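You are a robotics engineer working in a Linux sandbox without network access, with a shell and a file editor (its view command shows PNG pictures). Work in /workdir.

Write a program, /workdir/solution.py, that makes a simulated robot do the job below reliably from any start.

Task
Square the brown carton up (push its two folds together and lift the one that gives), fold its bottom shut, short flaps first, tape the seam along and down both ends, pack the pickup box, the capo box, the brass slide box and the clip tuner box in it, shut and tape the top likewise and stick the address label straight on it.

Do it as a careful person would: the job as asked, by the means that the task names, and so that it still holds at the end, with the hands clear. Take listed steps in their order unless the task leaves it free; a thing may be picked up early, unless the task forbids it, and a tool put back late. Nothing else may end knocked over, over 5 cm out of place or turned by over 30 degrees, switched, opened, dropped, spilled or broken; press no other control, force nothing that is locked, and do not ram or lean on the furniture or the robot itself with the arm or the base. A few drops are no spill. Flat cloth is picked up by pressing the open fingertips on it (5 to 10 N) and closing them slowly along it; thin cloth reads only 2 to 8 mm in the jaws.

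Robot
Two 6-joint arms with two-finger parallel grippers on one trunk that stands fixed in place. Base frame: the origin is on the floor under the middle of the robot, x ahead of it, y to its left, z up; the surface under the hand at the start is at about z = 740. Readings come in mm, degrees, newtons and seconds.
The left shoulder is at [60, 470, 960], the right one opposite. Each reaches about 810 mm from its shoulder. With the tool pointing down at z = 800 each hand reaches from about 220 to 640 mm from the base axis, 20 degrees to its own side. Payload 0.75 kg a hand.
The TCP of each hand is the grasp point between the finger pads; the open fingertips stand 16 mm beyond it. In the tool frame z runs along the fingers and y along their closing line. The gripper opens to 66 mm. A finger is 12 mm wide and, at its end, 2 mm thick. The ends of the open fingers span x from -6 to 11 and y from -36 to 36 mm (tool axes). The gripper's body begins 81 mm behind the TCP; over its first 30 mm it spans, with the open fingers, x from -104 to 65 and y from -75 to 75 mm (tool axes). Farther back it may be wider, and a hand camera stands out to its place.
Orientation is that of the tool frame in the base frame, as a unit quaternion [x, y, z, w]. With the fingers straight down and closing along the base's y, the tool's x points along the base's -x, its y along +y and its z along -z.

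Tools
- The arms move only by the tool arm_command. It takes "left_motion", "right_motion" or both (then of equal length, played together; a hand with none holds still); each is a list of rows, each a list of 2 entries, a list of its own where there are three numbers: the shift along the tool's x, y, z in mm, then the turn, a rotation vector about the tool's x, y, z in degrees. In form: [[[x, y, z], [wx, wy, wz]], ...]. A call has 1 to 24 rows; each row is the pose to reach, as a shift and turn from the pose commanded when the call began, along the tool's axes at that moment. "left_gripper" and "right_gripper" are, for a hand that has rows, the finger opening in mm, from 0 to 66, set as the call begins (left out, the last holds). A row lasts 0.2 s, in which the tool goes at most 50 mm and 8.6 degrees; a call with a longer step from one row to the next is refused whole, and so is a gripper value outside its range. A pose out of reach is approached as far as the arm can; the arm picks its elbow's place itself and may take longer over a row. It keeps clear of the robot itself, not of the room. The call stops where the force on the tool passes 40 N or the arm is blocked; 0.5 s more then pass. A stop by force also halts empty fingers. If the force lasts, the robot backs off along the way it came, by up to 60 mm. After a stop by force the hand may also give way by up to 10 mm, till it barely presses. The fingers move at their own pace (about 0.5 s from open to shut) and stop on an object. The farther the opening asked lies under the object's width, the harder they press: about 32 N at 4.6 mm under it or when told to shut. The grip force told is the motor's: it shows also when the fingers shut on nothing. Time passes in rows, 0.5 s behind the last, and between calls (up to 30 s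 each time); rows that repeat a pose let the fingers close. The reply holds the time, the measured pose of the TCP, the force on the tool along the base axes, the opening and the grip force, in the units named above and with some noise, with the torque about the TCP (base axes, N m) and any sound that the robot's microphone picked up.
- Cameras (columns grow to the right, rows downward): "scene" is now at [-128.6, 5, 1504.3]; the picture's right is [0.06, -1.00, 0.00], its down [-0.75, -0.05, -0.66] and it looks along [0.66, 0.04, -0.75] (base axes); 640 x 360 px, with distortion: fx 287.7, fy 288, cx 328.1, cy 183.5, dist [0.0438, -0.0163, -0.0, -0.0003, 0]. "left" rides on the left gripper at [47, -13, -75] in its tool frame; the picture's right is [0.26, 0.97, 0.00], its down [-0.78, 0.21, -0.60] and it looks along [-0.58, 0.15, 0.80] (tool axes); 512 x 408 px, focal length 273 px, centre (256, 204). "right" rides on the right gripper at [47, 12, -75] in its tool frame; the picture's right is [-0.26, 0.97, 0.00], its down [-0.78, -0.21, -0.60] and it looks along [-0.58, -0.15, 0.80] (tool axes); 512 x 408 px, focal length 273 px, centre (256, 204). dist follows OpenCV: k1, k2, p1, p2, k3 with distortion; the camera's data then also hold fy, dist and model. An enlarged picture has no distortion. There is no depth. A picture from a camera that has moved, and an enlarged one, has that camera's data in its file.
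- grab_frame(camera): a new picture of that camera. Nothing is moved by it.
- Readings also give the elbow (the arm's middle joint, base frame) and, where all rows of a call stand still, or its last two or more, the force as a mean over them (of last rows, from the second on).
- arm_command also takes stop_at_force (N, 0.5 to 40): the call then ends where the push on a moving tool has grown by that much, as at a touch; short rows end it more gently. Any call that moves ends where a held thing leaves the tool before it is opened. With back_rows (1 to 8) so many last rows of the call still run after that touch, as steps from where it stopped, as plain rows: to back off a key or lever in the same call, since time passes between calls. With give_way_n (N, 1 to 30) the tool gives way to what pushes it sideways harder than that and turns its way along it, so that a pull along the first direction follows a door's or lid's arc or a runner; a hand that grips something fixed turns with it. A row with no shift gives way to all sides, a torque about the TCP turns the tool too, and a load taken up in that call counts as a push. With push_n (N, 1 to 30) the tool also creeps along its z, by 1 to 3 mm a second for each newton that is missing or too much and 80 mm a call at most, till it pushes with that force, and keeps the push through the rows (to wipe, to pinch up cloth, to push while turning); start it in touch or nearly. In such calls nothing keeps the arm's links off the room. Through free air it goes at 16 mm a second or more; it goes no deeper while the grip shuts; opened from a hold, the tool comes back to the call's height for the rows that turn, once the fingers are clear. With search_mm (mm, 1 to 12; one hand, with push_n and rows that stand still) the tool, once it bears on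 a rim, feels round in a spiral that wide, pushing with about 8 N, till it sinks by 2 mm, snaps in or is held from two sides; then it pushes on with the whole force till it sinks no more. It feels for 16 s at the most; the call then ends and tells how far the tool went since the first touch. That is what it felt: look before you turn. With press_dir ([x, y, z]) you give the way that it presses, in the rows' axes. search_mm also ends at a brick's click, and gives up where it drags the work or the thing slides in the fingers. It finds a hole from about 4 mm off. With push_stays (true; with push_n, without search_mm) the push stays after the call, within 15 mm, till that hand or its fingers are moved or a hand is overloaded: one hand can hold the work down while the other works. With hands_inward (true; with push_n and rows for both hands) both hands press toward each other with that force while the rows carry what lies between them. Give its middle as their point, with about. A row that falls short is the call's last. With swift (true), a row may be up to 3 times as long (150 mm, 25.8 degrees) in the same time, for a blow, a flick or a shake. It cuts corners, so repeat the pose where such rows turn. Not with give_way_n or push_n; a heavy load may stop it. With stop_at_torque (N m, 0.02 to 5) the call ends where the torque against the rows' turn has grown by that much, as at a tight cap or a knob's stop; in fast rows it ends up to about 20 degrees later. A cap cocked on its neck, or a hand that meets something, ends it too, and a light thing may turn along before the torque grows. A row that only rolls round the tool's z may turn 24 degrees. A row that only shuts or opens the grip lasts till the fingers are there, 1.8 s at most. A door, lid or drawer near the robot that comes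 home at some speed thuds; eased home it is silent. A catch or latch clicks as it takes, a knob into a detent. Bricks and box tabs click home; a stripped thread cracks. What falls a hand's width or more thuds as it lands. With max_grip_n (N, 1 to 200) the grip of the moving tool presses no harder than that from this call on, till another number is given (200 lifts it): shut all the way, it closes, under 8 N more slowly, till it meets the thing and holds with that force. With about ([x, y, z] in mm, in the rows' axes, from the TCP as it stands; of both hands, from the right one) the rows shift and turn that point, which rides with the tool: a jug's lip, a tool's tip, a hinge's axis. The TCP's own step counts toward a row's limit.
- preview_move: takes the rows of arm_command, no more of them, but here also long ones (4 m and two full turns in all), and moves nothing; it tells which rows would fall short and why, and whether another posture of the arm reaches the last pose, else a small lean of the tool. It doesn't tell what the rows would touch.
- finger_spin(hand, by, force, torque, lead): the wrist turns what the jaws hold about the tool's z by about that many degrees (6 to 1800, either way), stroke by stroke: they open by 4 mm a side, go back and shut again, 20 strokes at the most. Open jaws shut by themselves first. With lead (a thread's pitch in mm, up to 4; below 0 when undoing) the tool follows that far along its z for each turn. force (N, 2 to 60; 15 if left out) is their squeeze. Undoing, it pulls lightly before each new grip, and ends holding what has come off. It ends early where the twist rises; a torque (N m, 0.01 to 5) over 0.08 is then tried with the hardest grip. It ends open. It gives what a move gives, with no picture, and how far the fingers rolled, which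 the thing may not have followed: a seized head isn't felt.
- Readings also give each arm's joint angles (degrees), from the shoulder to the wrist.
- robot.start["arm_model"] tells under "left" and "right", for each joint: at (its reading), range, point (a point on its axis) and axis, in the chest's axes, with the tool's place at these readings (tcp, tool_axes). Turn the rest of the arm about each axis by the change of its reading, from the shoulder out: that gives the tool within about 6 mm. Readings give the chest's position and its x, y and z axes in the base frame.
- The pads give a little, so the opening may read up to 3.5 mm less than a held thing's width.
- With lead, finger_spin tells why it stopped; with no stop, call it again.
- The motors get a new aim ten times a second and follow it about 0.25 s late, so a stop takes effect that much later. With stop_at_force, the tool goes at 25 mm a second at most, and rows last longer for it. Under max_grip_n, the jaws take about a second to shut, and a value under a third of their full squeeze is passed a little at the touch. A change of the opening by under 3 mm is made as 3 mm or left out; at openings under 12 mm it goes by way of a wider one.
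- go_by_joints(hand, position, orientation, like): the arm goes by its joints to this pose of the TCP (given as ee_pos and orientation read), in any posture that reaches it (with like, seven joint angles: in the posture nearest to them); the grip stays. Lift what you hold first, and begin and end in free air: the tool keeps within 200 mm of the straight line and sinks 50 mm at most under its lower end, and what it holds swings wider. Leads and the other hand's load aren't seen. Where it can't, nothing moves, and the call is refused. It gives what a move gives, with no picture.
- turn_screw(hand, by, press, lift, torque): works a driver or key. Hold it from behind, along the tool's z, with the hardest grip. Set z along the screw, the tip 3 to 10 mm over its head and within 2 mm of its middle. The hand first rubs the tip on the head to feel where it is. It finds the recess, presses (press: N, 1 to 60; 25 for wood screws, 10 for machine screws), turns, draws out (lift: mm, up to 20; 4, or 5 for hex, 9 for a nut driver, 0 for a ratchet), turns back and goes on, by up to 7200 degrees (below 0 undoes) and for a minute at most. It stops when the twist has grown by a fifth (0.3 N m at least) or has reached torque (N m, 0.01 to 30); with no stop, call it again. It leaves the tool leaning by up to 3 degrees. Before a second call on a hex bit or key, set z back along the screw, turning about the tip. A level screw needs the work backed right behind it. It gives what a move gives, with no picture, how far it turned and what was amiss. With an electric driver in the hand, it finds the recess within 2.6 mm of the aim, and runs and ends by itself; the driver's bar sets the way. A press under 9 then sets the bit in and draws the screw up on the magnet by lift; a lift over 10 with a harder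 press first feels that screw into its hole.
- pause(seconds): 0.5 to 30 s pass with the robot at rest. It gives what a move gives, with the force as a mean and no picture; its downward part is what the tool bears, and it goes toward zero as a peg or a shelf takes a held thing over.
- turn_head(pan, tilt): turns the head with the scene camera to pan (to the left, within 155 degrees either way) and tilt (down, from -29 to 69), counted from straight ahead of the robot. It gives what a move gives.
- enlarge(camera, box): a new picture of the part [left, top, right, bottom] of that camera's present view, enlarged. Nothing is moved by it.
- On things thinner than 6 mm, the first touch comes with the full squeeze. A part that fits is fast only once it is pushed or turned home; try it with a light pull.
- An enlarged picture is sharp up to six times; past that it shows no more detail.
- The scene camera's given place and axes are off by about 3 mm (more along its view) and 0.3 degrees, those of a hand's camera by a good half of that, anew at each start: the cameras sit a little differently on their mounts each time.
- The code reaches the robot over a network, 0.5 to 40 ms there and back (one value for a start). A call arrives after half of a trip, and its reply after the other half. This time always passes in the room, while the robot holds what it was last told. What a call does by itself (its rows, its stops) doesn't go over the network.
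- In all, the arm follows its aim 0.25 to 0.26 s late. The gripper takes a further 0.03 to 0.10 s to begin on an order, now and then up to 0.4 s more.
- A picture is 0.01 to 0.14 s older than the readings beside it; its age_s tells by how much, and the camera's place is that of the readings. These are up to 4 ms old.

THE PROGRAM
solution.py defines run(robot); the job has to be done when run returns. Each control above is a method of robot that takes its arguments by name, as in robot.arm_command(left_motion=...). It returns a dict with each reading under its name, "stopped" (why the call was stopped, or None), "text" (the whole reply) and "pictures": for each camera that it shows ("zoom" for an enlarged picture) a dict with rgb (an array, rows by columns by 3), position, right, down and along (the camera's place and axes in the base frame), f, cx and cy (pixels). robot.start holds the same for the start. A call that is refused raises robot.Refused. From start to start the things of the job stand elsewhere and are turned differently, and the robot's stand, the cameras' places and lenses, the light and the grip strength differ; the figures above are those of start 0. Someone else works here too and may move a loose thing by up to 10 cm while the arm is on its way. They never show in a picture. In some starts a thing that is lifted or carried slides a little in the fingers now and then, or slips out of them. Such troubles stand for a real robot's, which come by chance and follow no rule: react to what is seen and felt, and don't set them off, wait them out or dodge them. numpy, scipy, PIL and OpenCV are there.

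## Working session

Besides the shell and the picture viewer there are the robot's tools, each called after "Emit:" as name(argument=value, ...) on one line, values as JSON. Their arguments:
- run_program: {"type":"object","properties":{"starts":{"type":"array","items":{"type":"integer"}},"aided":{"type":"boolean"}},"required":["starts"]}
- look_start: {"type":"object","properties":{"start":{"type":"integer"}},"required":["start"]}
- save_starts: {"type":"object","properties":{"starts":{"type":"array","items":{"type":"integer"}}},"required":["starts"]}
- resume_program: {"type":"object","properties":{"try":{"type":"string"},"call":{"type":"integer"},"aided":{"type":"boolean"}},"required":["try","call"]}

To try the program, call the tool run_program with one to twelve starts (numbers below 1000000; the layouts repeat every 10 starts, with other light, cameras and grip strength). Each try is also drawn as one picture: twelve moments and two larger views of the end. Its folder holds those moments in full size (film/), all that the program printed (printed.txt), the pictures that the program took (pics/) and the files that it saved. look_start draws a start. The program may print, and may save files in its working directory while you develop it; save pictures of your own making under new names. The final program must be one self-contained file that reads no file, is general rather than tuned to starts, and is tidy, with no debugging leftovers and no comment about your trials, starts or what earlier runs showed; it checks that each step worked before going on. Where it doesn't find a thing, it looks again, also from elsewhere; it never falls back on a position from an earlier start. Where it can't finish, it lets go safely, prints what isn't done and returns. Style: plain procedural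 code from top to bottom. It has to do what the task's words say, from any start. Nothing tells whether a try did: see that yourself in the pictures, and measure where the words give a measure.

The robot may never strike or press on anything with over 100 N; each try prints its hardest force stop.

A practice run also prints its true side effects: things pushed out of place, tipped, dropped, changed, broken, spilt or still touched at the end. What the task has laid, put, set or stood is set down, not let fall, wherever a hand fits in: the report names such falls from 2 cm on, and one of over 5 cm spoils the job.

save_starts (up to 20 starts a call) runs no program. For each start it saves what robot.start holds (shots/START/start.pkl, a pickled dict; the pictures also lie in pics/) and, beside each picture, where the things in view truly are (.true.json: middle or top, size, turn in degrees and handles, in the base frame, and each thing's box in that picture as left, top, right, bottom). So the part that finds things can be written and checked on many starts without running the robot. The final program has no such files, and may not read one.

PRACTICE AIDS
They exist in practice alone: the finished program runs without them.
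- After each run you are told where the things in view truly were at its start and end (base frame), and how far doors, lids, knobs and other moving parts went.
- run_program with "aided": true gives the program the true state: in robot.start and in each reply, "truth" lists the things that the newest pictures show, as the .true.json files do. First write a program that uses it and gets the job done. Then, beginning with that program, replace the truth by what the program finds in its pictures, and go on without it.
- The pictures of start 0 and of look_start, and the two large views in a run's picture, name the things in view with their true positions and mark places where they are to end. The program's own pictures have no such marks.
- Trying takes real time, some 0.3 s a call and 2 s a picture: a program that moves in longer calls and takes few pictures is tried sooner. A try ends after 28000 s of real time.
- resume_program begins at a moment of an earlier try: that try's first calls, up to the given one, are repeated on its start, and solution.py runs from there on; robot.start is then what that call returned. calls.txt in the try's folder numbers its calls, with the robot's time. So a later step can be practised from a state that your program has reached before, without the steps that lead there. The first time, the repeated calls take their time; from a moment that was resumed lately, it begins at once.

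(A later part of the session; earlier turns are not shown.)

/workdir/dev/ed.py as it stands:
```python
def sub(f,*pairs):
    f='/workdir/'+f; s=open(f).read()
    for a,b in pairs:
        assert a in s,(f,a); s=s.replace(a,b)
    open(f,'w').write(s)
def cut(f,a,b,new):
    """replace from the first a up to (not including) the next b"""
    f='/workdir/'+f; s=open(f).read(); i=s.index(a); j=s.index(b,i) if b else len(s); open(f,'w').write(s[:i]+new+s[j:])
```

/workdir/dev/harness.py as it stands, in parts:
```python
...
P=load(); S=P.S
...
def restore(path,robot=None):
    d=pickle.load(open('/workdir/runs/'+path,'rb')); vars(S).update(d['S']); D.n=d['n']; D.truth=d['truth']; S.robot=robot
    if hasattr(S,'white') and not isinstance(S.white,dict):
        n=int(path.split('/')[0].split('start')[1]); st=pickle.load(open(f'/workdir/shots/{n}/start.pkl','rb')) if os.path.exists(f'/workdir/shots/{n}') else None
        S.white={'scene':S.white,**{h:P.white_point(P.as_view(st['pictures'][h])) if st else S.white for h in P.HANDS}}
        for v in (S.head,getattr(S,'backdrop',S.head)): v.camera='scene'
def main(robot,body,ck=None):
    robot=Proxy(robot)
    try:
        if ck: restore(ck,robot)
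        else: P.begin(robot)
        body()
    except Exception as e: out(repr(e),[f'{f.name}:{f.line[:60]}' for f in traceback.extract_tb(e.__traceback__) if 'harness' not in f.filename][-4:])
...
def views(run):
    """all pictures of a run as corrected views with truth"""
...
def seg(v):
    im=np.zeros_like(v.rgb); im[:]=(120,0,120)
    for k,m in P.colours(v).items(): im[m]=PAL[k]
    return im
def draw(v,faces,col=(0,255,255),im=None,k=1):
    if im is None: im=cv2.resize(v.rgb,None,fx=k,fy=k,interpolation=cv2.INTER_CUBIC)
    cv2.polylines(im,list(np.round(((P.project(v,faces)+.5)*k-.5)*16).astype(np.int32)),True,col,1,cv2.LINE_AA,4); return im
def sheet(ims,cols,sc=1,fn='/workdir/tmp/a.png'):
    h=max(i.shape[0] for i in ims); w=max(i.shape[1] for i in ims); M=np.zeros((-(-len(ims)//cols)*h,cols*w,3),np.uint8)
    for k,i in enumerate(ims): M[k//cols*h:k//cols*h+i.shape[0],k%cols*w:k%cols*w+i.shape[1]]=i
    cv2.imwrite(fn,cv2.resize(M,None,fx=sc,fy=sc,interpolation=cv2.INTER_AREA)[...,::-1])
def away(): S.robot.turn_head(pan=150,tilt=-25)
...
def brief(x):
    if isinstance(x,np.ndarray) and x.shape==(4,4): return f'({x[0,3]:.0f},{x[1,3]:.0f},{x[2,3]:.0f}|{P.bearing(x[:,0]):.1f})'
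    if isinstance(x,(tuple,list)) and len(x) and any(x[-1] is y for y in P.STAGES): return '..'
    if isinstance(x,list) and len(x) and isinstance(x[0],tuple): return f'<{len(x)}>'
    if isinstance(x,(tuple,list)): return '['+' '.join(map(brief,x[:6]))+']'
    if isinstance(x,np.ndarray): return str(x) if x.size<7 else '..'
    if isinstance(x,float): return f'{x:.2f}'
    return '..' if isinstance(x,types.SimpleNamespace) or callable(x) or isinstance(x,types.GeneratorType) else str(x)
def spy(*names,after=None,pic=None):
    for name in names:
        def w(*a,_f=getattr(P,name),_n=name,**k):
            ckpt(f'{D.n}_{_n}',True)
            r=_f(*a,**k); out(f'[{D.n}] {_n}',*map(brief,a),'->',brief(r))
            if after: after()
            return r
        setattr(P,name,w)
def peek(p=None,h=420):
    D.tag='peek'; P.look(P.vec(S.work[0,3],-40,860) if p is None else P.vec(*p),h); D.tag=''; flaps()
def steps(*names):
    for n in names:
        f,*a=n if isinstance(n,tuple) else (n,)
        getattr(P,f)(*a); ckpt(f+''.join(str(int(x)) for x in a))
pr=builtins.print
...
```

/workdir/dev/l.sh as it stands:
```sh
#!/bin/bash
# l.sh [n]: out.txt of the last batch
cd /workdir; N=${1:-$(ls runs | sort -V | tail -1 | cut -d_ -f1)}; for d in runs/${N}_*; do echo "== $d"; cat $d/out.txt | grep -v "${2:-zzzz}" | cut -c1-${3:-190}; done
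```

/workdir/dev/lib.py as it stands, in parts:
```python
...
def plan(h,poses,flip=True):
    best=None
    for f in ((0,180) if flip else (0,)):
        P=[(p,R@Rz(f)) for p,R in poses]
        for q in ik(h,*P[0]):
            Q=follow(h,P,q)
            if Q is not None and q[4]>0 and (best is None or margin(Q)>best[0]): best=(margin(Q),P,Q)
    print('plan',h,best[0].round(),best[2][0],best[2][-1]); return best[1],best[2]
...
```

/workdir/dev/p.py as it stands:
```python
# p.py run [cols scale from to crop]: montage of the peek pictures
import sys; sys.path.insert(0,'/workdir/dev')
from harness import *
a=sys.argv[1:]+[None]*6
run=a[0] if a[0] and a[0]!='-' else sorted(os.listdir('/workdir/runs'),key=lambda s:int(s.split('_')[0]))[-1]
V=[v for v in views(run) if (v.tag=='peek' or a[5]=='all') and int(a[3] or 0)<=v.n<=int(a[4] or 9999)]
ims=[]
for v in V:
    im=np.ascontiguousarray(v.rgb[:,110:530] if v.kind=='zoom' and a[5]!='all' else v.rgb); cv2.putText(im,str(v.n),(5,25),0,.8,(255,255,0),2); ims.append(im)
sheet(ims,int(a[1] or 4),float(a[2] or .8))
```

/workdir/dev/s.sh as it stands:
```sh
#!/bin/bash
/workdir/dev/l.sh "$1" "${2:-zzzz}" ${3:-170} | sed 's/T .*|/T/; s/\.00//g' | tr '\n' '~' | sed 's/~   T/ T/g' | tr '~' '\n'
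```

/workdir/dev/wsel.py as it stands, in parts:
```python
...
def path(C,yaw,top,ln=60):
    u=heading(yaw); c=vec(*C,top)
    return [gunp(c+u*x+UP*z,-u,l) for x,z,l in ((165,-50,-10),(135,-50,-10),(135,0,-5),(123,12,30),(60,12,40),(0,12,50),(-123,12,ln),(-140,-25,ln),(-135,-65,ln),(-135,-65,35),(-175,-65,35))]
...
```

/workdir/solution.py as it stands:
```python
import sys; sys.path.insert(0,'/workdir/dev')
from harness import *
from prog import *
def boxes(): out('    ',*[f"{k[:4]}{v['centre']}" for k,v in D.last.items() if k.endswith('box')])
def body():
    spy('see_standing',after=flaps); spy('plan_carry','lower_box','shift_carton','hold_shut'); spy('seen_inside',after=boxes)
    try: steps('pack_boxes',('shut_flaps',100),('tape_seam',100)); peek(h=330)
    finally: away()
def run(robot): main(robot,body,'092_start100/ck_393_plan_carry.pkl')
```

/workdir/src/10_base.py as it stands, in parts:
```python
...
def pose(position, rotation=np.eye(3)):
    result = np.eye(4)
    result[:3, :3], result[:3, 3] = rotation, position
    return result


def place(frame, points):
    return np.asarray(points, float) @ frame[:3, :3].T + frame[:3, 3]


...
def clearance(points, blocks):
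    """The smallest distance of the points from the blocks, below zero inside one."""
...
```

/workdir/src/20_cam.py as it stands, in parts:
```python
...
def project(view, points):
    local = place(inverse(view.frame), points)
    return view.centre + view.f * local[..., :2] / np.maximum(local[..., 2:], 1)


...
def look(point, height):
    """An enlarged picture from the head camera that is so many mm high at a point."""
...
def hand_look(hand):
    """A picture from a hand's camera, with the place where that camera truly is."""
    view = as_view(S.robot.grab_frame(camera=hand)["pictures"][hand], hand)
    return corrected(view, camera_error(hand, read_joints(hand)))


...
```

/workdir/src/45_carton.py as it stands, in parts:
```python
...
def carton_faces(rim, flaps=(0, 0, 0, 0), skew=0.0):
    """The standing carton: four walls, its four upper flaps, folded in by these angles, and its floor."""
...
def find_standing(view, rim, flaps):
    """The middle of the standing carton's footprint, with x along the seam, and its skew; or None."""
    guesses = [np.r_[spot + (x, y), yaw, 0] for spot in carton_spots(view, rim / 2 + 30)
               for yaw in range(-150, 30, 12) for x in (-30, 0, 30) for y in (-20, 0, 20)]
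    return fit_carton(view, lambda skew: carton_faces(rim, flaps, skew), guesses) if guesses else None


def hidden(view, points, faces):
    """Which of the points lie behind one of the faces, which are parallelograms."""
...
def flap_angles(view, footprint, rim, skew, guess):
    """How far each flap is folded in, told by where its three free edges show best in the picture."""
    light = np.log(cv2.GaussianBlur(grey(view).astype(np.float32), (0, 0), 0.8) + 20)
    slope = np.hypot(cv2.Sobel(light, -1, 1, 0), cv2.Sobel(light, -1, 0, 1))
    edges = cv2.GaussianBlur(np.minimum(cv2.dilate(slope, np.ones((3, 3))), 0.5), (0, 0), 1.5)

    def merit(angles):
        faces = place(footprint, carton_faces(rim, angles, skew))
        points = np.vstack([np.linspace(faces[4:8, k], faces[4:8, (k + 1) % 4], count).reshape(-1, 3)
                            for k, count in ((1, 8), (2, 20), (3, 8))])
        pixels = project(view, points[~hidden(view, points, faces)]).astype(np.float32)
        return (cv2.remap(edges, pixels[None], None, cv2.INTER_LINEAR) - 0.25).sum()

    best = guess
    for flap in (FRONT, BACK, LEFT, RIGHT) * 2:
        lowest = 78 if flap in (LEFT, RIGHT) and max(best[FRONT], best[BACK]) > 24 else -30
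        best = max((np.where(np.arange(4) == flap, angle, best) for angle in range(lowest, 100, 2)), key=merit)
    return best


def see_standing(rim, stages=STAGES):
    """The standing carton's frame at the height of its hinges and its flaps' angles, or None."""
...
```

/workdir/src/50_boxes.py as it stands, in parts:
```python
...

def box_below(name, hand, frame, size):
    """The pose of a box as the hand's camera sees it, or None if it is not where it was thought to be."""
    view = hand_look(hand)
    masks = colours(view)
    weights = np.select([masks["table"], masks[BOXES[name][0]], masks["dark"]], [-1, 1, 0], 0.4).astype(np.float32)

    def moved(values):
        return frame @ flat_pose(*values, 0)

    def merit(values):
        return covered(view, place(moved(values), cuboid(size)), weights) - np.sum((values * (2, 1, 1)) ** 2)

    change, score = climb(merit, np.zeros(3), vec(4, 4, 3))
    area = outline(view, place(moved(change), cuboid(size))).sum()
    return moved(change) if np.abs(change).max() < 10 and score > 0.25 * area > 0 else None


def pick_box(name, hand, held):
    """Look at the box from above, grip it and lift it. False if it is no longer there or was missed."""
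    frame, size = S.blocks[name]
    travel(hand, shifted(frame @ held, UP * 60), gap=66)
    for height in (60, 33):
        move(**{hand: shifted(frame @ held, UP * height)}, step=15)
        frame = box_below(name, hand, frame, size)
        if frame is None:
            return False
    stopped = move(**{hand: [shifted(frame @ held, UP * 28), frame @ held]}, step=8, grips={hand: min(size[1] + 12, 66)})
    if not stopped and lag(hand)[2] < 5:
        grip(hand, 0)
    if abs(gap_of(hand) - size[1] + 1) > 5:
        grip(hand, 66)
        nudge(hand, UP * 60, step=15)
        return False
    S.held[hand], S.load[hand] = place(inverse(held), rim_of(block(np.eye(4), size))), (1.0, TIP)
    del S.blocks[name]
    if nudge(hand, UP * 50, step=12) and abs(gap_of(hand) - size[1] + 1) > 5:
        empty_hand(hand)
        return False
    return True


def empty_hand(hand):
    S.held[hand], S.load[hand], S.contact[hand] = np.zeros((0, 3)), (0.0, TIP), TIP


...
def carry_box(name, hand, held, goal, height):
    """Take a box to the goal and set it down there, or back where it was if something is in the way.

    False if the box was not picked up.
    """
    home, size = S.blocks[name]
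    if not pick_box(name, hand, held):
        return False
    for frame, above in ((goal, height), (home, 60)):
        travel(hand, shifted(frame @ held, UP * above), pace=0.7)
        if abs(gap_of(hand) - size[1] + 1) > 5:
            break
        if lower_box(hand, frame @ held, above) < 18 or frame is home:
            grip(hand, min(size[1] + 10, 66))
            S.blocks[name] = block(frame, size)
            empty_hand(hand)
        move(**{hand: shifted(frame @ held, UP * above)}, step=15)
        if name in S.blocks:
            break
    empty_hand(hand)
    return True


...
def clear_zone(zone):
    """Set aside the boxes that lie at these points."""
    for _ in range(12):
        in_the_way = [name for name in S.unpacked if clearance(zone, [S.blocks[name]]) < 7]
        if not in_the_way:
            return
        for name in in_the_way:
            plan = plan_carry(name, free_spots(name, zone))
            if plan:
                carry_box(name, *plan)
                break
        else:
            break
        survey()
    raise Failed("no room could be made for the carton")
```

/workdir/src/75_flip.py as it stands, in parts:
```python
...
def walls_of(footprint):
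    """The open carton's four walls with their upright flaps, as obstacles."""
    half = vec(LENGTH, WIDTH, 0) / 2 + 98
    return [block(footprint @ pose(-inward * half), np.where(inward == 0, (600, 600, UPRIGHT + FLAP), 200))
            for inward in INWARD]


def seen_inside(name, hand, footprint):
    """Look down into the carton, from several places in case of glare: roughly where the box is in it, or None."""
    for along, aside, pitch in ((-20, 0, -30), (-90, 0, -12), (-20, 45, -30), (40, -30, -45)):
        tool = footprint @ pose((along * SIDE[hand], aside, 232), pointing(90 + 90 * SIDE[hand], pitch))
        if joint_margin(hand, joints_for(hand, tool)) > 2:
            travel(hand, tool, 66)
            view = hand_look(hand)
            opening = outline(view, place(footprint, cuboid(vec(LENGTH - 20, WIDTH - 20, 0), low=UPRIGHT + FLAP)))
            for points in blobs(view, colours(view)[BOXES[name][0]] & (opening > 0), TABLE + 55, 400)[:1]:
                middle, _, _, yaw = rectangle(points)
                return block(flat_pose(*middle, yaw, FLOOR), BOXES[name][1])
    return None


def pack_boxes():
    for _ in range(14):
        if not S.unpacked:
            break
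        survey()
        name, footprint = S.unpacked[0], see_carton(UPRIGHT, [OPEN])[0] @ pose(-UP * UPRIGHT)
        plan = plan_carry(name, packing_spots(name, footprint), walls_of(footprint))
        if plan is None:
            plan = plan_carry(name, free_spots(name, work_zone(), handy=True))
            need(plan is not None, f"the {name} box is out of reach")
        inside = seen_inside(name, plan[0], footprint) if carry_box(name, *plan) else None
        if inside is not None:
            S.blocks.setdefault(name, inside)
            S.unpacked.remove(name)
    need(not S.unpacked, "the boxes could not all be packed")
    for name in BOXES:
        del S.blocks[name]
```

Emit:
resume_program(try="092_start100", call=393, aided=true)

```text
start 100: the program ran to its end; ended at 1115 s after 163 calls; force stops 0; side effects: none; picture: runs/094_start100/film.png
truly, at the start (base frame, mm): brown carton middle [452.0, 88.0, 742.0], turned -81.0 degrees; pickup box middle [623.0, 274.0, 758.0], turned -42.0 degrees; brown carton inside top [408.0, 81.0, 828.0], turned -81.0 degrees; capo box middle [549.0, -303.0, 753.0], turned 36.0 degrees; brass slide box middle [365.0, 306.0, 757.0], turned -17.0 degrees; clip tuner box middle [388.0, -270.0, 755.0], turned 7.0 degrees; address label middle [459.0, 448.0, 815.0], turned -105.0 degrees; brown carton back bottom flap middle [385.0, -94.0, 752.0], turned to 0.0 degrees (shut 90.0, open 0.0); label feeder middle [484.0, 441.0, 777.0], turned -105.0 degrees; brown carton back wall middle [477.0, -80.0, 752.0], turned to 178.0 degrees (shut 90.0, open 0.0); brown carton front bottom flap middle [359.0, 74.0, 742.0], turned to 0.0 degrees (shut 90.0, open 0.0); brown carton left bottom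 flap middle [358.0, 109.0, 749.0], turned to 0.0 degrees (shut 90.0, open 0.0); brown carton left wall middle [447.0, 123.0, 749.0], turned to 2.0 degrees (shut 90.0, open 0.0); brown carton back top flap middle [570.0, -66.0, 752.0], turned to 0.0 degrees (shut 90.0, open 0.0); brown carton left top flap middle [536.0, 136.0, 749.0], turned to 0.0 degrees (shut 90.0, open 0.0); brown carton front top flap middle [545.0, 102.0, 742.0], turned to 0.0 degrees (shut 90.0, open 0.0)
truly, at the end (base frame, mm): brown carton middle [517.0, -16.0, 792.0], turned -101.0 degrees; pickup box middle [442.0, 52.0, 765.0], turned 79.0 degrees; brown carton inside top [432.0, 1.0, 748.0], turned -101.0 degrees; capo box middle [420.0, -56.0, 760.0], turned -100.0 degrees; brass slide box middle [422.0, -46.0, 790.0], turned 79.0 degrees; clip tuner box middle [388.0, -270.0, 755.0], turned 7.0 degrees; address label middle [459.0, 448.0, 815.0], turned -105.0 degrees; brown carton right wall middle [409.0, -120.0, 792.0], turned to 89.5 degrees (shut 90.0, open 0.0); brown carton right top flap middle [409.0, -120.0, 882.0], turned to 0.0 degrees (shut 90.0, open 0.0); brown carton right bottom flap middle [417.0, -77.0, 745.0], turned to 89.8 degrees (shut 90.0, open 0.0); red tape gun middle [517.0, -443.0, 769.0], turned 5.0 degrees; brown carton front bottom flap middle [475.0, -8.0, 742.0], turned to 90.1 degrees (shut 90.0, open 0.0); brown carton back bottom flap middle [389.0, 7.0, 742.0], turned to 90.0 degrees (shut 90.0, open 0.0); brown carton front top flap middle [517.0, -16.0, 886.0], turned to 0.4 degrees (shut 90.0, open 0.0); brown carton back wall middle [347.0, 16.0, 792.0], turned to 90.5 degrees (shut 90.0, open 0.0); brown carton back top flap middle [347.0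, 16.0, 886.0], turned to 0.9 degrees (shut 90.0, open 0.0)
truly, parts that move: brown carton back bottom flap turns from 90 (shut) to 0 (open) degrees: 0 at the start, 0 to 90 on the way, 90 at the end; brown carton back wall turns from 90 (shut) to 0 (open) degrees: 178 at the start, 90.5 to 178 on the way, 90.5 at the end; brown carton front bottom flap turns from 90 (shut) to 0 (open) degrees: 0 at the start, 0 to 90.1 on the way, 90.1 at the end; brown carton left bottom flap turns from 90 (shut) to 0 (open) degrees: 0 at the start, 0 to 89.8 on the way, 89.8 at the end; brown carton left wall turns from 90 (shut) to 0 (open) degrees: 2 at the start, 2 to 89.5 on the way, 89.5 at the end; brown carton back top flap turns from 90 (shut) to 0 (open) degrees: 0 at the start, 0 to 0.9 on the way, 0.9 at the end; brown carton left top flap turns from 90 (shut) to 0 (open) degrees: 0 at the start, 0 to 0 on the way, 0 at the end; brown carton front top flap turns from 90 (shut) to 0 (open) degrees: 0 at the start, 0 to 0.4 on the way, 0.4 at the end
```

```bash
cd /workdir; dev/s.sh | head -60
```

```text
== runs/094_start100
[398] see_standing 100 .. -> [(433,-1,840|-100.6) [ 0. -2.  0.  2.]] T [517.0, -16.0, 792.0] -101.0 90
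[398] plan_carry brass slide <5> <4> -> [left (-17,0,26|180.0) (425,-45,773|-100.6) 170]
[415] lower_box left (428,-29,799|79.4) 170 -> 0.31
[426] seen_inside brass slide left (433,-1,740|-100.6) -> [(426,-25,747|168.5) [72. 34. 34.]]
     pick[442.0, 52.0, 765.0] capo[420.0, -56.0, 760.0] bras[422.0, -46.0, 790.0] clip[388.0, -270.0, 755.0]
[431] see_standing 100 .. -> [(433,-1,840|-100.6) [ 0. -2.  0.  2.]] T [517.0, -16.0, 792.0] -101.0 90
[431] plan_carry clip tuner <2> <4> -> [right (7,-0,22|-0.0) (441,43,783|-100.6) 160]
[441] see_standing 100 .. -> [(433,-1,840|-100.6) [ 0. -2.  0.  2.]] T [517.0, -16.0, 792.0] -101.0 90
[441] plan_carry clip tuner <2> <4> -> [right (7,-0,22|-0.0) (442,43,783|-100.6) 160]
[451] see_standing 100 .. -> [(433,-1,840|-100.6) [ 0. -2.  0.  2.]] T [517.0, -16.0, 792.0] -101.0 90
[451] plan_carry clip tuner <2> <4> -> [right (7,-0,22|-0.0) (441,44,783|-100.6) 160]
[461] see_standing 100 .. -> [(433,-1,840|-100.7) [ 0. -2.  0.  2.]] T [517.0, -16.0, 792.0] -101.0 90
[461] plan_carry clip tuner <2> <4> -> [right (7,-0,22|-0.0) (441,43,783|-100.7) 160]
[471] see_standing 100 .. -> [(433,-1,840|-100.6) [ 0. -2.  0.  2.]] T [517.0, -16.0, 792.0] -101.0 90
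[471] plan_carry clip tuner <2> <4> -> [right (7,-0,22|-0.0) (441,43,783|-100.6) 160]
[481] see_standing 100 .. -> [(433,-1,840|-100.6) [ 0. -2.  0.  2.]] T [517.0, -16.0, 792.0] -101.0 90
[481] plan_carry clip tuner <2> <4> -> [right (7,-0,22|-0.0) (441,43,783|-100.6) 160]
[491] see_standing 100 .. -> [(433,-1,840|-100.7) [ 0. -2.  0.  2.]] T [517.0, -16.0, 792.0] -101.0 90
[491] plan_carry clip tuner <2> <4> -> [right (7,-0,22|-0.0) (441,43,783|-100.7) 160]
[501] see_standing 100 .. -> [(433,-1,840|-100.7) [ 0. -2.  0.  2.]] T [517.0, -16.0, 792.0] -101.0 90
[501] plan_carry clip tuner <2> <4> -> [right (7,-0,22|-0.0) (441,43,783|-100.7) 160]
[511] see_standing 100 .. -> [(433,-1,840|-100.7) [ 0. -2.  0.  2.]] T [517.0, -16.0, 792.0] -101.0 90
[511] plan_carry clip tuner <2> <4> -> [right (7,-0,22|-0.0) (441,43,783|-100.7) 160]
[521] see_standing 100 .. -> [(433,-1,840|-100.7) [ 0. -2.  0.  2.]] T [517.0, -16.0, 792.0] -101.0 90
[521] plan_carry clip tuner <2> <4> -> [right (7,-0,22|-0.0) (441,44,783|-100.7) 160]
[531] see_standing 100 .. -> [(433,-2,840|-100.9) [ 2. -2.  0.  2.]] T [517.0, -16.0, 792.0] -101.0 90
[531] plan_carry clip tuner <2> <4> -> [right (7,-0,22|-0.0) (441,42,783|-100.9) 160]
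[541] see_standing 100 .. -> [(433,-1,840|-100.7) [ 0. -2.  0.  2.]] T [517.0, -16.0, 792.0] -101.0 90
[541] plan_carry clip tuner <2> <4> -> [right (7,-0,22|-0.0) (441,44,783|-100.7) 160]
[551] see_standing 100 .. -> [(433,-1,840|-100.8) [ 0. -2.  0.  2.]] T [517.0, -16.0, 792.0] -101.0 90
[551] plan_carry clip tuner <2> <4> -> [right (7,-0,22|-0.0) (441,43,783|-100.8) 160]
Failed('the boxes could not all be packed') ["body:try: steps('pack_boxes',('shut_flaps',100),('tape_seam',100)", 'pack_boxes:need(not S.unpacked, "the boxes could not al
```

```bash
cd /workdir; cat > tmp/t.py <<'E'
import sys; sys.path.insert(0,'/workdir/dev')
from harness import *
from prog import *
restore('094_start100/ck_431_plan_carry.pkl')
V=[v for v in views('094_start100') if v.kind in HANDS and 415<v.n<445]
ims=[]
for v in V: ims+=[v.rgb]
for v in V: ims+=[seg(v)]
sheet(ims,len(V),.6)
E
python3 tmp/t.py
```

```text
(no output)
```

View /workdir/tmp/a.png

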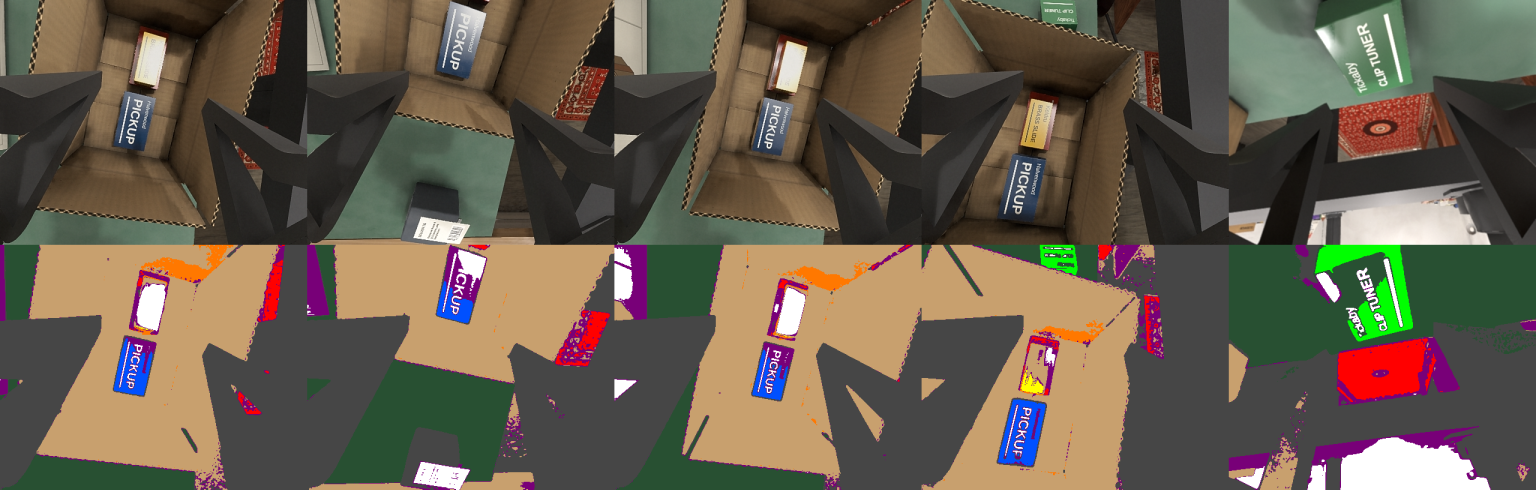

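```bash
cd /workdir; python3 - <<'E'
import sys; sys.path.insert(0,'dev')
from ed import *
cut('src/50_boxes.py','def box_below','    masks = colours','''def box_again(view, name, frame, size):
    """The pose of a box in a new picture, or None if it does not show where it was thought to be."""
''')
sub('src/50_boxes.py',('''        frame = box_below(name, hand, frame, size)
        if frame is None:
            return False
''','''        seen = box_again(hand_look(hand), name, frame, size)
        frame = box_again(look(frame[:3, 3], 260), name, frame, size) if seen is None else seen
        if frame is None:
            return False
'''),('''    """Take a box to the goal and set it down there, or back where it was if something is in the way.

    False if the box was not picked up.
    """
    home, size = S.blocks[name]
    if not pick_box(name, hand, held):
        return False
''','''    """Take a box to the goal and set it down there, or back where it was if something is in the way."""
    home, size = S.blocks[name]
    if not pick_box(name, hand, held):
        return
'''),('''    empty_hand(hand)
    return True

''','''    empty_hand(hand)

'''))
sub('src/75_flip.py',('''        inside = seen_inside(name, plan[0], footprint) if carry_box(name, *plan) else None
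        if inside is not None:
            S.blocks.setdefault(name, inside)
            S.unpacked.remove(name)
''','''        carry_box(name, *plan)
        lying = S.blocks.get(name) or seen_inside(name, plan[0], footprint)
        if lying and clearance([lying[0][:3, 3]], walls_of(footprint)) > 0 > clearance([lying[0][:3, 3]], [S.blocks["carton"]]):
            S.blocks[name] = lying
            S.unpacked.remove(name)
'''))
sub('src/75_flip.py',('if lying and clearance([lying[0][:3, 3]], walls_of(footprint)) > 0 > clearance([lying[0][:3, 3]], [S.blocks["carton"]]):','if lying and clearance([lying[0][:3, 3]], [S.blocks["carton"]]) < -3:'),
('''    """Look down into the carton, from several places in case of glare: roughly where the box is in it, or None."""
    for along, aside, pitch in ((-20, 0, -30), (-90, 0, -12), (-20, 45, -30), (40, -30, -45)):''','''    """Look down into the carton for a box that has slipped out: roughly where it is in there, or None."""
    for along, aside, pitch in ((-20, 0, -30), (40, -30, -45), (70, 30, -45)):'''))
E
grep -n "return True" src/50_boxes.py; sed -i 's#092_start100/ck_393_plan_carry#094_start100/ck_431_plan_carry#' solution.py; sed -n '/def pick_box/,/def empty/p' src/50_boxes.py
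```

```text
79:    return True
def pick_box(name, hand, held):
    """Look at the box from above, grip it and lift it. False if it is no longer there or was missed."""
    frame, size = S.blocks[name]
    travel(hand, shifted(frame @ held, UP * 60), gap=66)
    for height in (60, 33):
        move(**{hand: shifted(frame @ held, UP * height)}, step=15)
        seen = box_again(hand_look(hand), name, frame, size)
        frame = box_again(look(frame[:3, 3], 260), name, frame, size) if seen is None else seen
        if frame is None:
            return False
    stopped = move(**{hand: [shifted(frame @ held, UP * 28), frame @ held]}, step=8, grips={hand: min(size[1] + 12, 66)})
    if not stopped and lag(hand)[2] < 5:
        grip(hand, 0)
    if abs(gap_of(hand) - size[1] + 1) > 5:
        grip(hand, 66)
        nudge(hand, UP * 60, step=15)
        return False
    S.held[hand], S.load[hand] = place(inverse(held), rim_of(block(np.eye(4), size))), (1.0, TIP)
    del S.blocks[name]
    if nudge(hand, UP * 50, step=12) and abs(gap_of(hand) - size[1] + 1) > 5:
        empty_hand(hand)
        return False
    return True


def empty_hand(hand):
```

Emit:
resume_program(try="094_start100", call=431, aided=true)

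```text
start 100: the program ran to its end; ended at 1248 s after 142 calls; force stops 0; side effects: none; picture: runs/095_start100/film.png
truly, at the start (base frame, mm): brown carton middle [452.0, 88.0, 742.0], turned -81.0 degrees; pickup box middle [623.0, 274.0, 758.0], turned -42.0 degrees; brown carton inside top [408.0, 81.0, 828.0], turned -81.0 degrees; capo box middle [549.0, -303.0, 753.0], turned 36.0 degrees; brass slide box middle [365.0, 306.0, 757.0], turned -17.0 degrees; clip tuner box middle [388.0, -270.0, 755.0], turned 7.0 degrees; address label middle [459.0, 448.0, 815.0], turned -105.0 degrees; brown carton back bottom flap middle [385.0, -94.0, 752.0], turned to 0.0 degrees (shut 90.0, open 0.0); label feeder middle [484.0, 441.0, 777.0], turned -105.0 degrees; brown carton back wall middle [477.0, -80.0, 752.0], turned to 178.0 degrees (shut 90.0, open 0.0); brown carton front bottom flap middle [359.0, 74.0, 742.0], turned to 0.0 degrees (shut 90.0, open 0.0); brown carton left bottom flap middle [358.0, 109.0, 749.0], turned to 0.0 degrees (shut 90.0, open 0.0); brown carton left wall middle [447.0, 123.0, 749.0], turned to 2.0 degrees (shut 90.0, open 0.0); brown carton back top flap middle [570.0, -66.0, 752.0], turned to 0.0 degrees (shut 90.0, open 0.0); brown carton left top flap middle [536.0, 136.0, 749.0], turned to 0.0 degrees (shut 90.0, open 0.0); brown carton front top flap middle [545.0, 102.0, 742.0], turned to 0.0 degrees (shut 90.0, open 0.0)
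truly, at the end (base frame, mm): brown carton middle [459.0, 3.0, 792.0], turned -38.0 degrees; capo box middle [450.0, -102.0, 760.0], turned -37.0 degrees; brass slide box middle [443.0, -96.0, 790.0], turned 143.0 degrees; clip tuner box middle [368.0, -39.0, 798.0], turned -38.0 degrees; address label middle [459.0, 448.0, 815.0], turned -105.0 degrees; brown carton back top flap middle [354.0, -135.0, 886.0], turned to -0.1 degrees (shut 90.0, open 0.0); brown carton left top flap middle [341.0, -15.0, 858.0], turned to 63.8 degrees (shut 90.0, open 0.0); brown carton front top flap middle [458.0, 3.0, 886.0], turned to 0.4 degrees (shut 90.0, open 0.0); brown carton right top flap middle [474.0, -118.0, 863.0], turned to 55.9 degrees (shut 90.0, open 0.0); brown carton left wall middle [310.0, 8.0, 792.0], turned to 89.4 degrees (shut 90.0, open 0.0); brown carton back wall middle [354.0, -135.0, 792.0], turned to 90.6 degrees (shut 90.0, open 0.0); brown carton front bottom flap middle [432.0, -31.0, 742.0], turned to 90.0 degrees (shut 90.0, open 0.0); brown carton right wall middle [503.0, -140.0, 792.0], turned to 89.4 degrees (shut 90.0, open 0.0); brown carton right bottom flap middle [468.0, -114.0, 745.0], turned to 89.7 degrees (shut 90.0, open 0.0); label feeder middle [484.0, 441.0, 777.0], turned -105.0 degrees; carton leaflet middle [753.0, -104.0, 873.0], turned -92.0 degrees
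truly, parts that move: brown carton back bottom flap turns from 90 (shut) to 0 (open) degrees: 0 at the start, 0 to 90 on the way, 90 at the end; brown carton back wall turns from 90 (shut) to 0 (open) degrees: 178 at the start, 90.5 to 178 on the way, 90.6 at the end; brown carton front bottom flap turns from 90 (shut) to 0 (open) degrees: 0 at the start, 0 to 90.1 on the way, 90 at the end; brown carton left bottom flap turns from 90 (shut) to 0 (open) degrees: 0 at the start, 0 to 89.8 on the way, 89.7 at the end; brown carton left wall turns from 90 (shut) to 0 (open) degrees: 2 at the start, 2 to 89.5 on the way, 89.4 at the end; brown carton back top flap turns from 90 (shut) to 0 (open) degrees: 0 at the start, -0.1 to 0.9 on the way, -0.1 at the end; brown carton left top flap turns from 90 (shut) to 0 (open) degrees: 0 at the start, 0 to 106.8 on the way, 63.8 at the end; brown carton front top flap turns from 90 (shut) to 0 (open) degrees: 0 at the start, 0 to 0.4 on the way, 0.4 at the end
```

```bash
cd /workdir; dev/s.sh | head -50
```

```text
== runs/095_start100
[436] see_standing 100 .. -> [(433,-1,840|-100.7) [ 0. -2.  0.  2.]] T [517.0, -16.0, 792.0] -101.0 90
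[436] plan_carry clip tuner <2> <4> -> [right (7,-0,22|-0.0) (441,44,783|-100.7) 160]
[455] lower_box right (440,37,805|-100.7) 160 -> -0.78
CKPT pack_boxes 457 t=927.0
[460] see_standing 100 .. -> [(433,-1,840|-100.9) [ 0. -2.  0.  2.]] T [517.0, -16.0, 792.0] -101.0 90
[467] shift_carton (433,-1,840|-100.9) [ 0. -2.  0.  2.] -> None
[471] see_standing 100 .. -> [(408,-67,840|-38.7) [-2.  0.  2.  2.]] T [461.0, 2.0, 792.0] -39.0 90
[479] see_standing 100 .. -> [(410,-67,840|-37.8) [56.  0.  2.  0.]] T [462.0, 3.0, 792.0] -38.0 90
[487] see_standing 100 .. -> [(410,-66,840|-37.7) [ 56.   0. -26.   0.]] T [462.0, 3.0, 792.0] -38.0 90
[495] see_standing 100 .. -> [(409,-66,840|-37.7) [ 56.   0. -26.   0.]] T [461.0, 3.0, 792.0] -38.0 90
[503] see_standing 100 .. -> [(409,-67,840|-37.6) [ 56.   0. -26.   0.]] T [461.0, 3.0, 792.0] -38.0 90
[511] see_standing 100 .. -> [(409,-66,840|-37.7) [ 56.   0. -26.   0.]] T [461.0, 3.0, 792.0] -38.0 90
[519] see_standing 100 .. -> [(409,-67,840|-37.6) [ 56.   0. -26.   0.]] T [460.0, 3.0, 792.0] -38.0 90
[527] see_standing 100 .. -> [(408,-67,840|-37.4) [ 56.   0. -26.   0.]] T [460.0, 3.0, 792.0] -38.0 90
[535] see_standing 100 .. -> [(408,-67,840|-37.3) [ 56.   0. -26.   0.]] T [460.0, 3.0, 792.0] -38.0 90
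[543] see_standing 100 .. -> [(408,-67,840|-37.2) [ 56.   0. -26.   0.]] T [459.0, 3.0, 792.0] -38.0 90
[551] see_standing 100 .. -> [(408,-67,840|-36.9) [ 56.   0. -26.   0.]] T [459.0, 3.0, 792.0] -38.0 90
[559] see_standing 100 .. -> [(407,-66,840|-37.4) [ 56.   0. -26.   0.]] T [459.0, 3.0, 792.0] -38.0 90
[567] see_standing 100 .. -> [(407,-66,840|-37.4) [ 56.   0. -26.   0.]] T [459.0, 3.0, 792.0] -38.0 90
Failed('the flaps could not be shut') ["body:try: steps('pack_boxes',('shut_flaps',100),('tape_seam',100)", 'shut_flaps:raise Failed("the flaps could not be shut")']
```

```bash
cd /workdir; cat > tmp/t.py <<'E'
import sys; sys.path.insert(0,'/workdir/dev')
from harness import *
from prog import *
restore('095_start100/ck_486_see_standing.pkl')
V=[v for v in views('095_start100') if v.n==487]
v=V[0]
P.look=lambda p,h:v
for st in STAGES:
    f=find_standing(v,100,st); pr(st,brief(f))
top,fl=see_standing(100)
fp=top@pose(-UP*100)
sheet([cv2.resize(v.rgb,None,fx=2,fy=2)[:,250:1000],draw(v,place(fp,carton_faces(100,(56,0,64,0))),k=2)[:,250:1000]],2,1)
E
python3 tmp/t.py
```

```text
[0. 0. 0. 0.] None
[60.  0. 60.  0.] [(409,-66,740|-37.7) 0.03 0.99]
[87.  0. 87. 45.] [(408,-65,740|-38.2) 1.40 0.96]
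[87. 45. 87. 45.] None
[90. 90. 90. 90.] None
```

View /workdir/tmp/a.png

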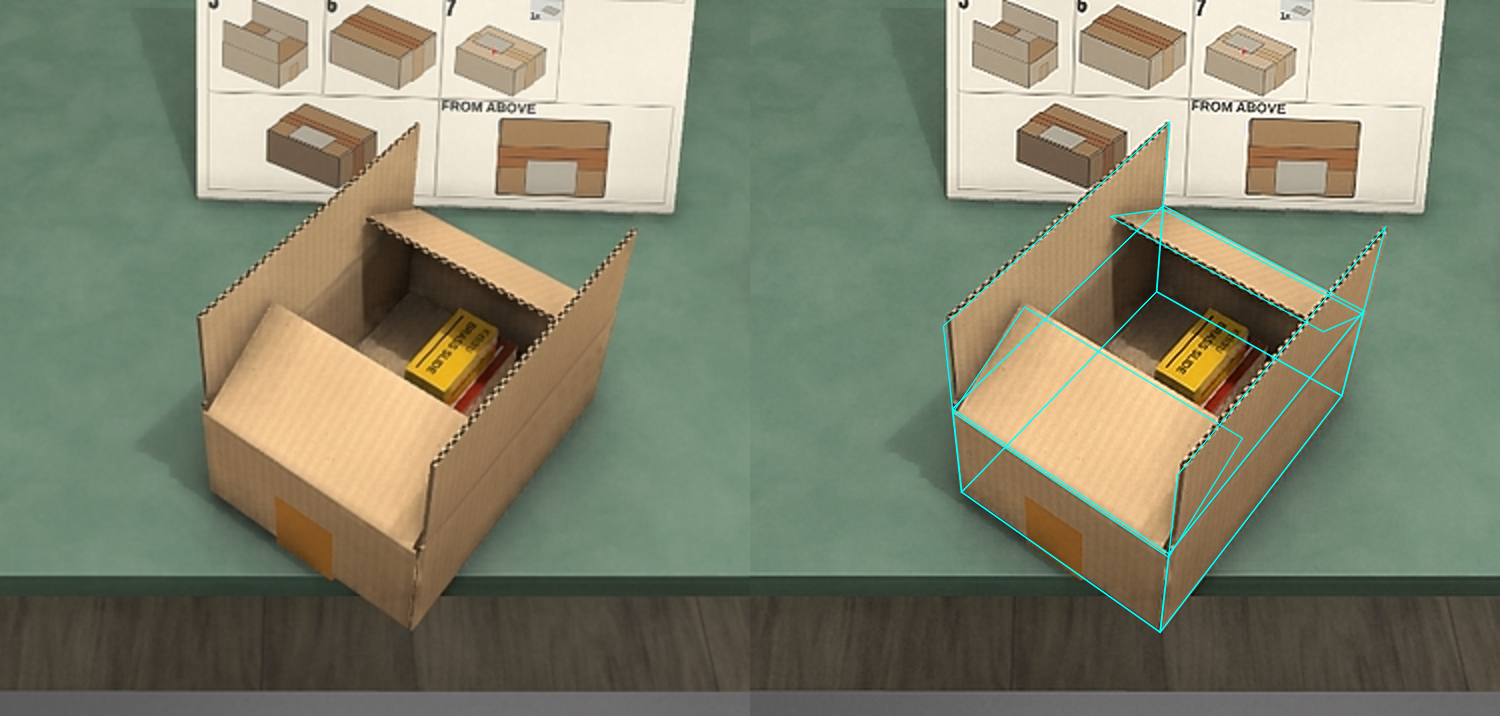

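```bash
cd /workdir; python3 - <<'E'
import sys; sys.path.insert(0,'dev')
from ed import *
cut('src/45_carton.py','    def merit(angles):','    best = guess','''    def contrast(faces, chosen, sides):
        points = np.vstack([np.linspace(faces[chosen, k], faces[chosen, (k + 1) % 4], count).reshape(-1, 3)
                            for k, count in sides])
        pixels = project(view, points[~hidden(view, points, faces)]).astype(np.float32)
        return cv2.remap(edges, pixels[None], None, cv2.INTER_LINEAR) - 0.25

    def merit(angles):
        faces = place(footprint, carton_faces(rim, angles, skew))
        return (contrast(faces, slice(4, 8), ((1, 8), (2, 20), (3, 8))).sum()
                + contrast(faces, slice(0, 4), ((0, 20), (1, 8))).clip(0).sum())

''')
sub('src/45_carton.py',('"""How far each flap is folded in, told by where its three free edges show best in the picture."""','"""How far each flap is folded in: so that its free edges show best, and it hides no edge of a wall that shows."""'),('> 24 else -30','> 24 else -20'))
E
cat > dev/reg_flaps.py <<'E'
import sys; sys.path.insert(0,'/workdir/dev')
from harness import *
from prog import *
import re
seen=set()
for run in sys.argv[1:]:
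  for d in sorted(glob.glob(f'/workdir/runs/{run}*')):
    r=os.path.basename(d); cks=sorted(glob.glob(d+'/ck_*_see_standing.pkl'),key=lambda f:int(f.split('ck_')[1].split('_')[0]))
    if not cks: continue
    V={v.n:v for v in views(r)}
    for c in cks:
        n=int(c.split('ck_')[1].split('_')[0]); v=V.get(n+1)
        if v is None or not v.truth: continue
        t=v.truth; cz=t.get('brown carton',{}).get('centre',[0,0,0])[2]; rim=187 if cz>830 else 100; e='bottom' if rim==187 else 'top'
        tr={k:t.get(f'{k} {e} flap',{}).get('now') for k in('right','back','left','front')}
        key=(rim,tuple(None if x is None else round(x/4) for x in tr.values()),r[-3:])
        if key in seen: continue
        seen.add(key); restore(c.split('runs/')[1]); P.look=lambda p,h:v
        s=see_standing(rim); pr(r,n,rim,s and s[1],[x if x is None else round(x) for x in tr.values()])
E
python3 dev/reg_flaps.py 07 08 095
```

```text
075_start100 148 187 [0. 0. 0. 2.] [None, None, None, 1]
081_start100 177 187 [80.  6. 90. 78.] [98, -1, 90, 87]
081_start100 185 187 [86.  6. 82. 50.] [86, 6, 89, 48]
082_start100 183 187 [88.  0. 86. 42.] [None, None, None, 43]
082_start100 196 187 [84. 44. 84. 40.] [None, None, None, 38]
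082_start100 201 187 [86. 44. 96. 38.] [87, 45, 87, 38]
083_start100 180 187 [86. -2. 86. 40.] [None, None, None, 38]
083_start100 189 187 [86. 40. 84. 30.] [None, None, None, 30]
083_start100 234 187 [86. 54. 84. 42.] [87, None, None, 42]
083_start100 259 187 [90. 90. 90. 90.] [90, 90, 90, 90]
095_start100 435 100 [ 0. -2.  0.  2.] [None, None, None, None]
095_start100 470 100 [-2.  0.  2.  2.] [None, 0, None, None]
```

```bash
cd /workdir; cat > tmp/t.py <<'E'
import sys; sys.path.insert(0,'/workdir/dev')
from harness import *
from prog import *
restore('095_start100/ck_486_see_standing.pkl')
for v in [v for v in views('095_start100') if v.n in(479,487,495,567)]:
    P.look=lambda p,h:v
    pr(v.n,see_standing(100)[1])
E
python3 tmp/t.py; cat > solution.py <<'E'
import sys; sys.path.insert(0,'/workdir/dev')
from harness import *
from prog import *
def body():
    spy('see_standing',after=flaps); spy('fold_long_flap','hold_shut','start_tape','end_tape',after=lambda:peek(h=330))
    try: steps(('shut_flaps',100),('tape_seam',100)); peek(h=330)
    finally: away()
def run(robot): main(robot,body,'095_start100/ck_486_see_standing.pkl')
E
```

```text
479 [56.  0.  2.  0.]
487 [56.  0. 58.  0.]
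495 [56.  0. 58.  0.]
567 [56.  0. 58.  0.]
```

Emit:
resume_program(try="095_start100", call=486, aided=true)

```text
start 100: the program ran to its end; ended at 1257 s after 90 calls; force stops 0; side effects: none; picture: runs/096_start100/film.png
truly, at the start (base frame, mm): brown carton middle [452.0, 88.0, 742.0], turned -81.0 degrees; pickup box middle [623.0, 274.0, 758.0], turned -42.0 degrees; brown carton inside top [408.0, 81.0, 828.0], turned -81.0 degrees; capo box middle [549.0, -303.0, 753.0], turned 36.0 degrees; brass slide box middle [365.0, 306.0, 757.0], turned -17.0 degrees; clip tuner box middle [388.0, -270.0, 755.0], turned 7.0 degrees; address label middle [459.0, 448.0, 815.0], turned -105.0 degrees; brown carton back bottom flap middle [385.0, -94.0, 752.0], turned to 0.0 degrees (shut 90.0, open 0.0); label feeder middle [484.0, 441.0, 777.0], turned -105.0 degrees; brown carton back wall middle [477.0, -80.0, 752.0], turned to 178.0 degrees (shut 90.0, open 0.0); brown carton front bottom flap middle [359.0, 74.0, 742.0], turned to 0.0 degrees (shut 90.0, open 0.0); brown carton left bottom flap middle [358.0, 109.0, 749.0], turned to 0.0 degrees (shut 90.0, open 0.0); brown carton left wall middle [447.0, 123.0, 749.0], turned to 2.0 degrees (shut 90.0, open 0.0); brown carton back top flap middle [570.0, -66.0, 752.0], turned to 0.0 degrees (shut 90.0, open 0.0); brown carton left top flap middle [536.0, 136.0, 749.0], turned to 0.0 degrees (shut 90.0, open 0.0); brown carton front top flap middle [545.0, 102.0, 742.0], turned to 0.0 degrees (shut 90.0, open 0.0)
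truly, at the end (base frame, mm): brown carton middle [489.0, -14.0, 792.0], turned -39.0 degrees; address label middle [459.0, 448.0, 815.0], turned -105.0 degrees; label feeder middle [484.0, 441.0, 777.0], turned -105.0 degrees; red tape gun middle [518.0, -444.0, 769.0], turned 5.0 degrees
truly, parts that move: brown carton back bottom flap turns from 90 (shut) to 0 (open) degrees: 0 at the start, 0 to 0 on the way, 0 at the end; brown carton back wall turns from 90 (shut) to 0 (open) degrees: 178 at the start, 90.5 to 178 on the way, 90.5 at the end; brown carton front bottom flap turns from 90 (shut) to 0 (open) degrees: 0 at the start, 0 to 90.1 on the way, 90 at the end; brown carton left bottom flap turns from 90 (shut) to 0 (open) degrees: 0 at the start, 0 to 89.8 on the way, 89.7 at the end; brown carton left wall turns from 90 (shut) to 0 (open) degrees: 2 at the start, 2 to 89.5 on the way, 89.5 at the end; brown carton back top flap turns from 90 (shut) to 0 (open) degrees: 0 at the start, -0.1 to 90.3 on the way, 90.2 at the end; brown carton left top flap turns from 90 (shut) to 0 (open) degrees: 0 at the start, 0 to 106.7 on the way, 89.9 at the end; brown carton front top flap turns from 90 (shut) to 0 (open) degrees: 0 at the start, 0 to 90.3 on the way, 90.2 at the end
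```

```bash
cd /workdir; dev/s.sh | head -50; python3 dev/p.py - 3 1
```

```text
== runs/096_start100
[489] see_standing 100 .. -> [(410,-66,840|-37.8) [56.  0. 56.  0.]] T [462.0, 3.0, 792.0] -38.0 90
[499] fold_long_flap (410,-66,840|-37.8) 3 0 -> None T [454.0, 7.0, 792.0] -40.0 90
[505] see_standing 100 .. -> .. T [454.0, 7.0, 792.0] -40.0 90
[511] fold_long_flap (400,-61,840|-39.7) 1 0 -> None T [454.0, 7.0, 792.0] -40.0 90
[516] see_standing 100 .. -> [(399,-60,840|-39.8) [86. 44. 82. 44.]] T [454.0, 7.0, 792.0] -40.0 90
[523] hold_shut (399,-60,840|-39.8) -> None T [455.0, 13.0, 792.0] -38.0 90
CKPT shut_flaps100 524 t=1125.2
[532] see_standing 100 .. -> .. T [455.0, 13.0, 792.0] -38.0 90
[538] see_standing 100 .. -> .. T [455.0, 13.0, 792.0] -38.0 90
  [540] heard : rip
  [541] heard : rip, snap, rip, rip, rip
[543] see_standing 100 .. -> .. T [455.0, 13.0, 792.0] -38.0 90
  [545] heard : rip
[545] start_tape 100 -> (402,-58,840|-37.2) T [455.0, 13.0, 792.0] -38.0 90
  [547] left hand out of reach, approached as far as the arm can : row 14 (row 14: the arm can't take that pose from this posture; short by 5.0 mm and 1.0 degrees)
  [548] heard : rip, rip, rip, rip
  [550] left hand out of reach, approached as far as the arm can : row 1 (row 1: the arm can't take that pose from this posture; short by 8.0 mm and 2.0 degrees)
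  [551] heard : rip, rip
  [559] heard : snap
[560] end_tape (402,-58,840|-37.2) -> None T [489.0, -14.0, 792.0] -39.0 90
CKPT tape_seam100 574 t=1254.3 T [489.0, -14.0, 792.0] -39.0 90
```

View /workdir/tmp/a.png

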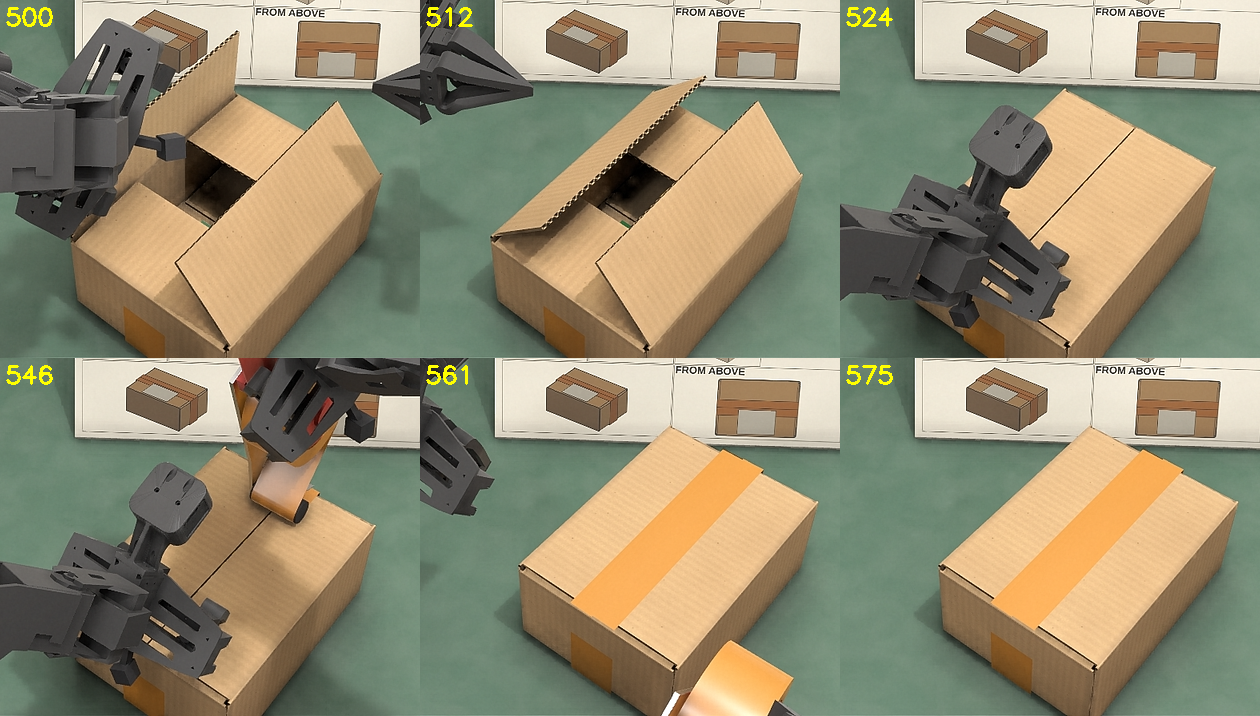

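```bash
cd /workdir; ls runs/096_start100/film; sed -n '536,562p' runs/096_start100/calls.txt | cut -c1-150
```

```text
00_889s.png
01_940s.png
02_940s.png
03_991s.png
04_1045s.png
05_1045s.png
06_1102s.png
07_1102s.png
08_1161s.png
09_1222s.png
10_1222s.png
11_1257s.png
536 1156.2 s enlarge
537 1157.5 s arm_command
538 1157.5 s enlarge
539 1160.7 s arm_command
540 1162.1 s arm_command
541 1167.4 s arm_command
542 1169.9 s arm_command
543 1170.0 s enlarge
544 1172.2 s arm_command
545 1174.6 s arm_command
546 1174.6 s enlarge
547 1178.1 s arm_command
548 1183.4 s arm_command
549 1184.3 s arm_command
550 1185.0 s arm_command
551 1190.4 s arm_command
552 1191.9 s arm_command
553 1193.8 s arm_command
554 1197.0 s arm_command
555 1199.7 s arm_command
556 1201.6 s arm_command
557 1203.3 s arm_command
558 1204.9 s arm_command
559 1209.0 s arm_command
560 1210.7 s arm_command
561 1210.7 s enlarge
562 1216.8 s arm_command
```

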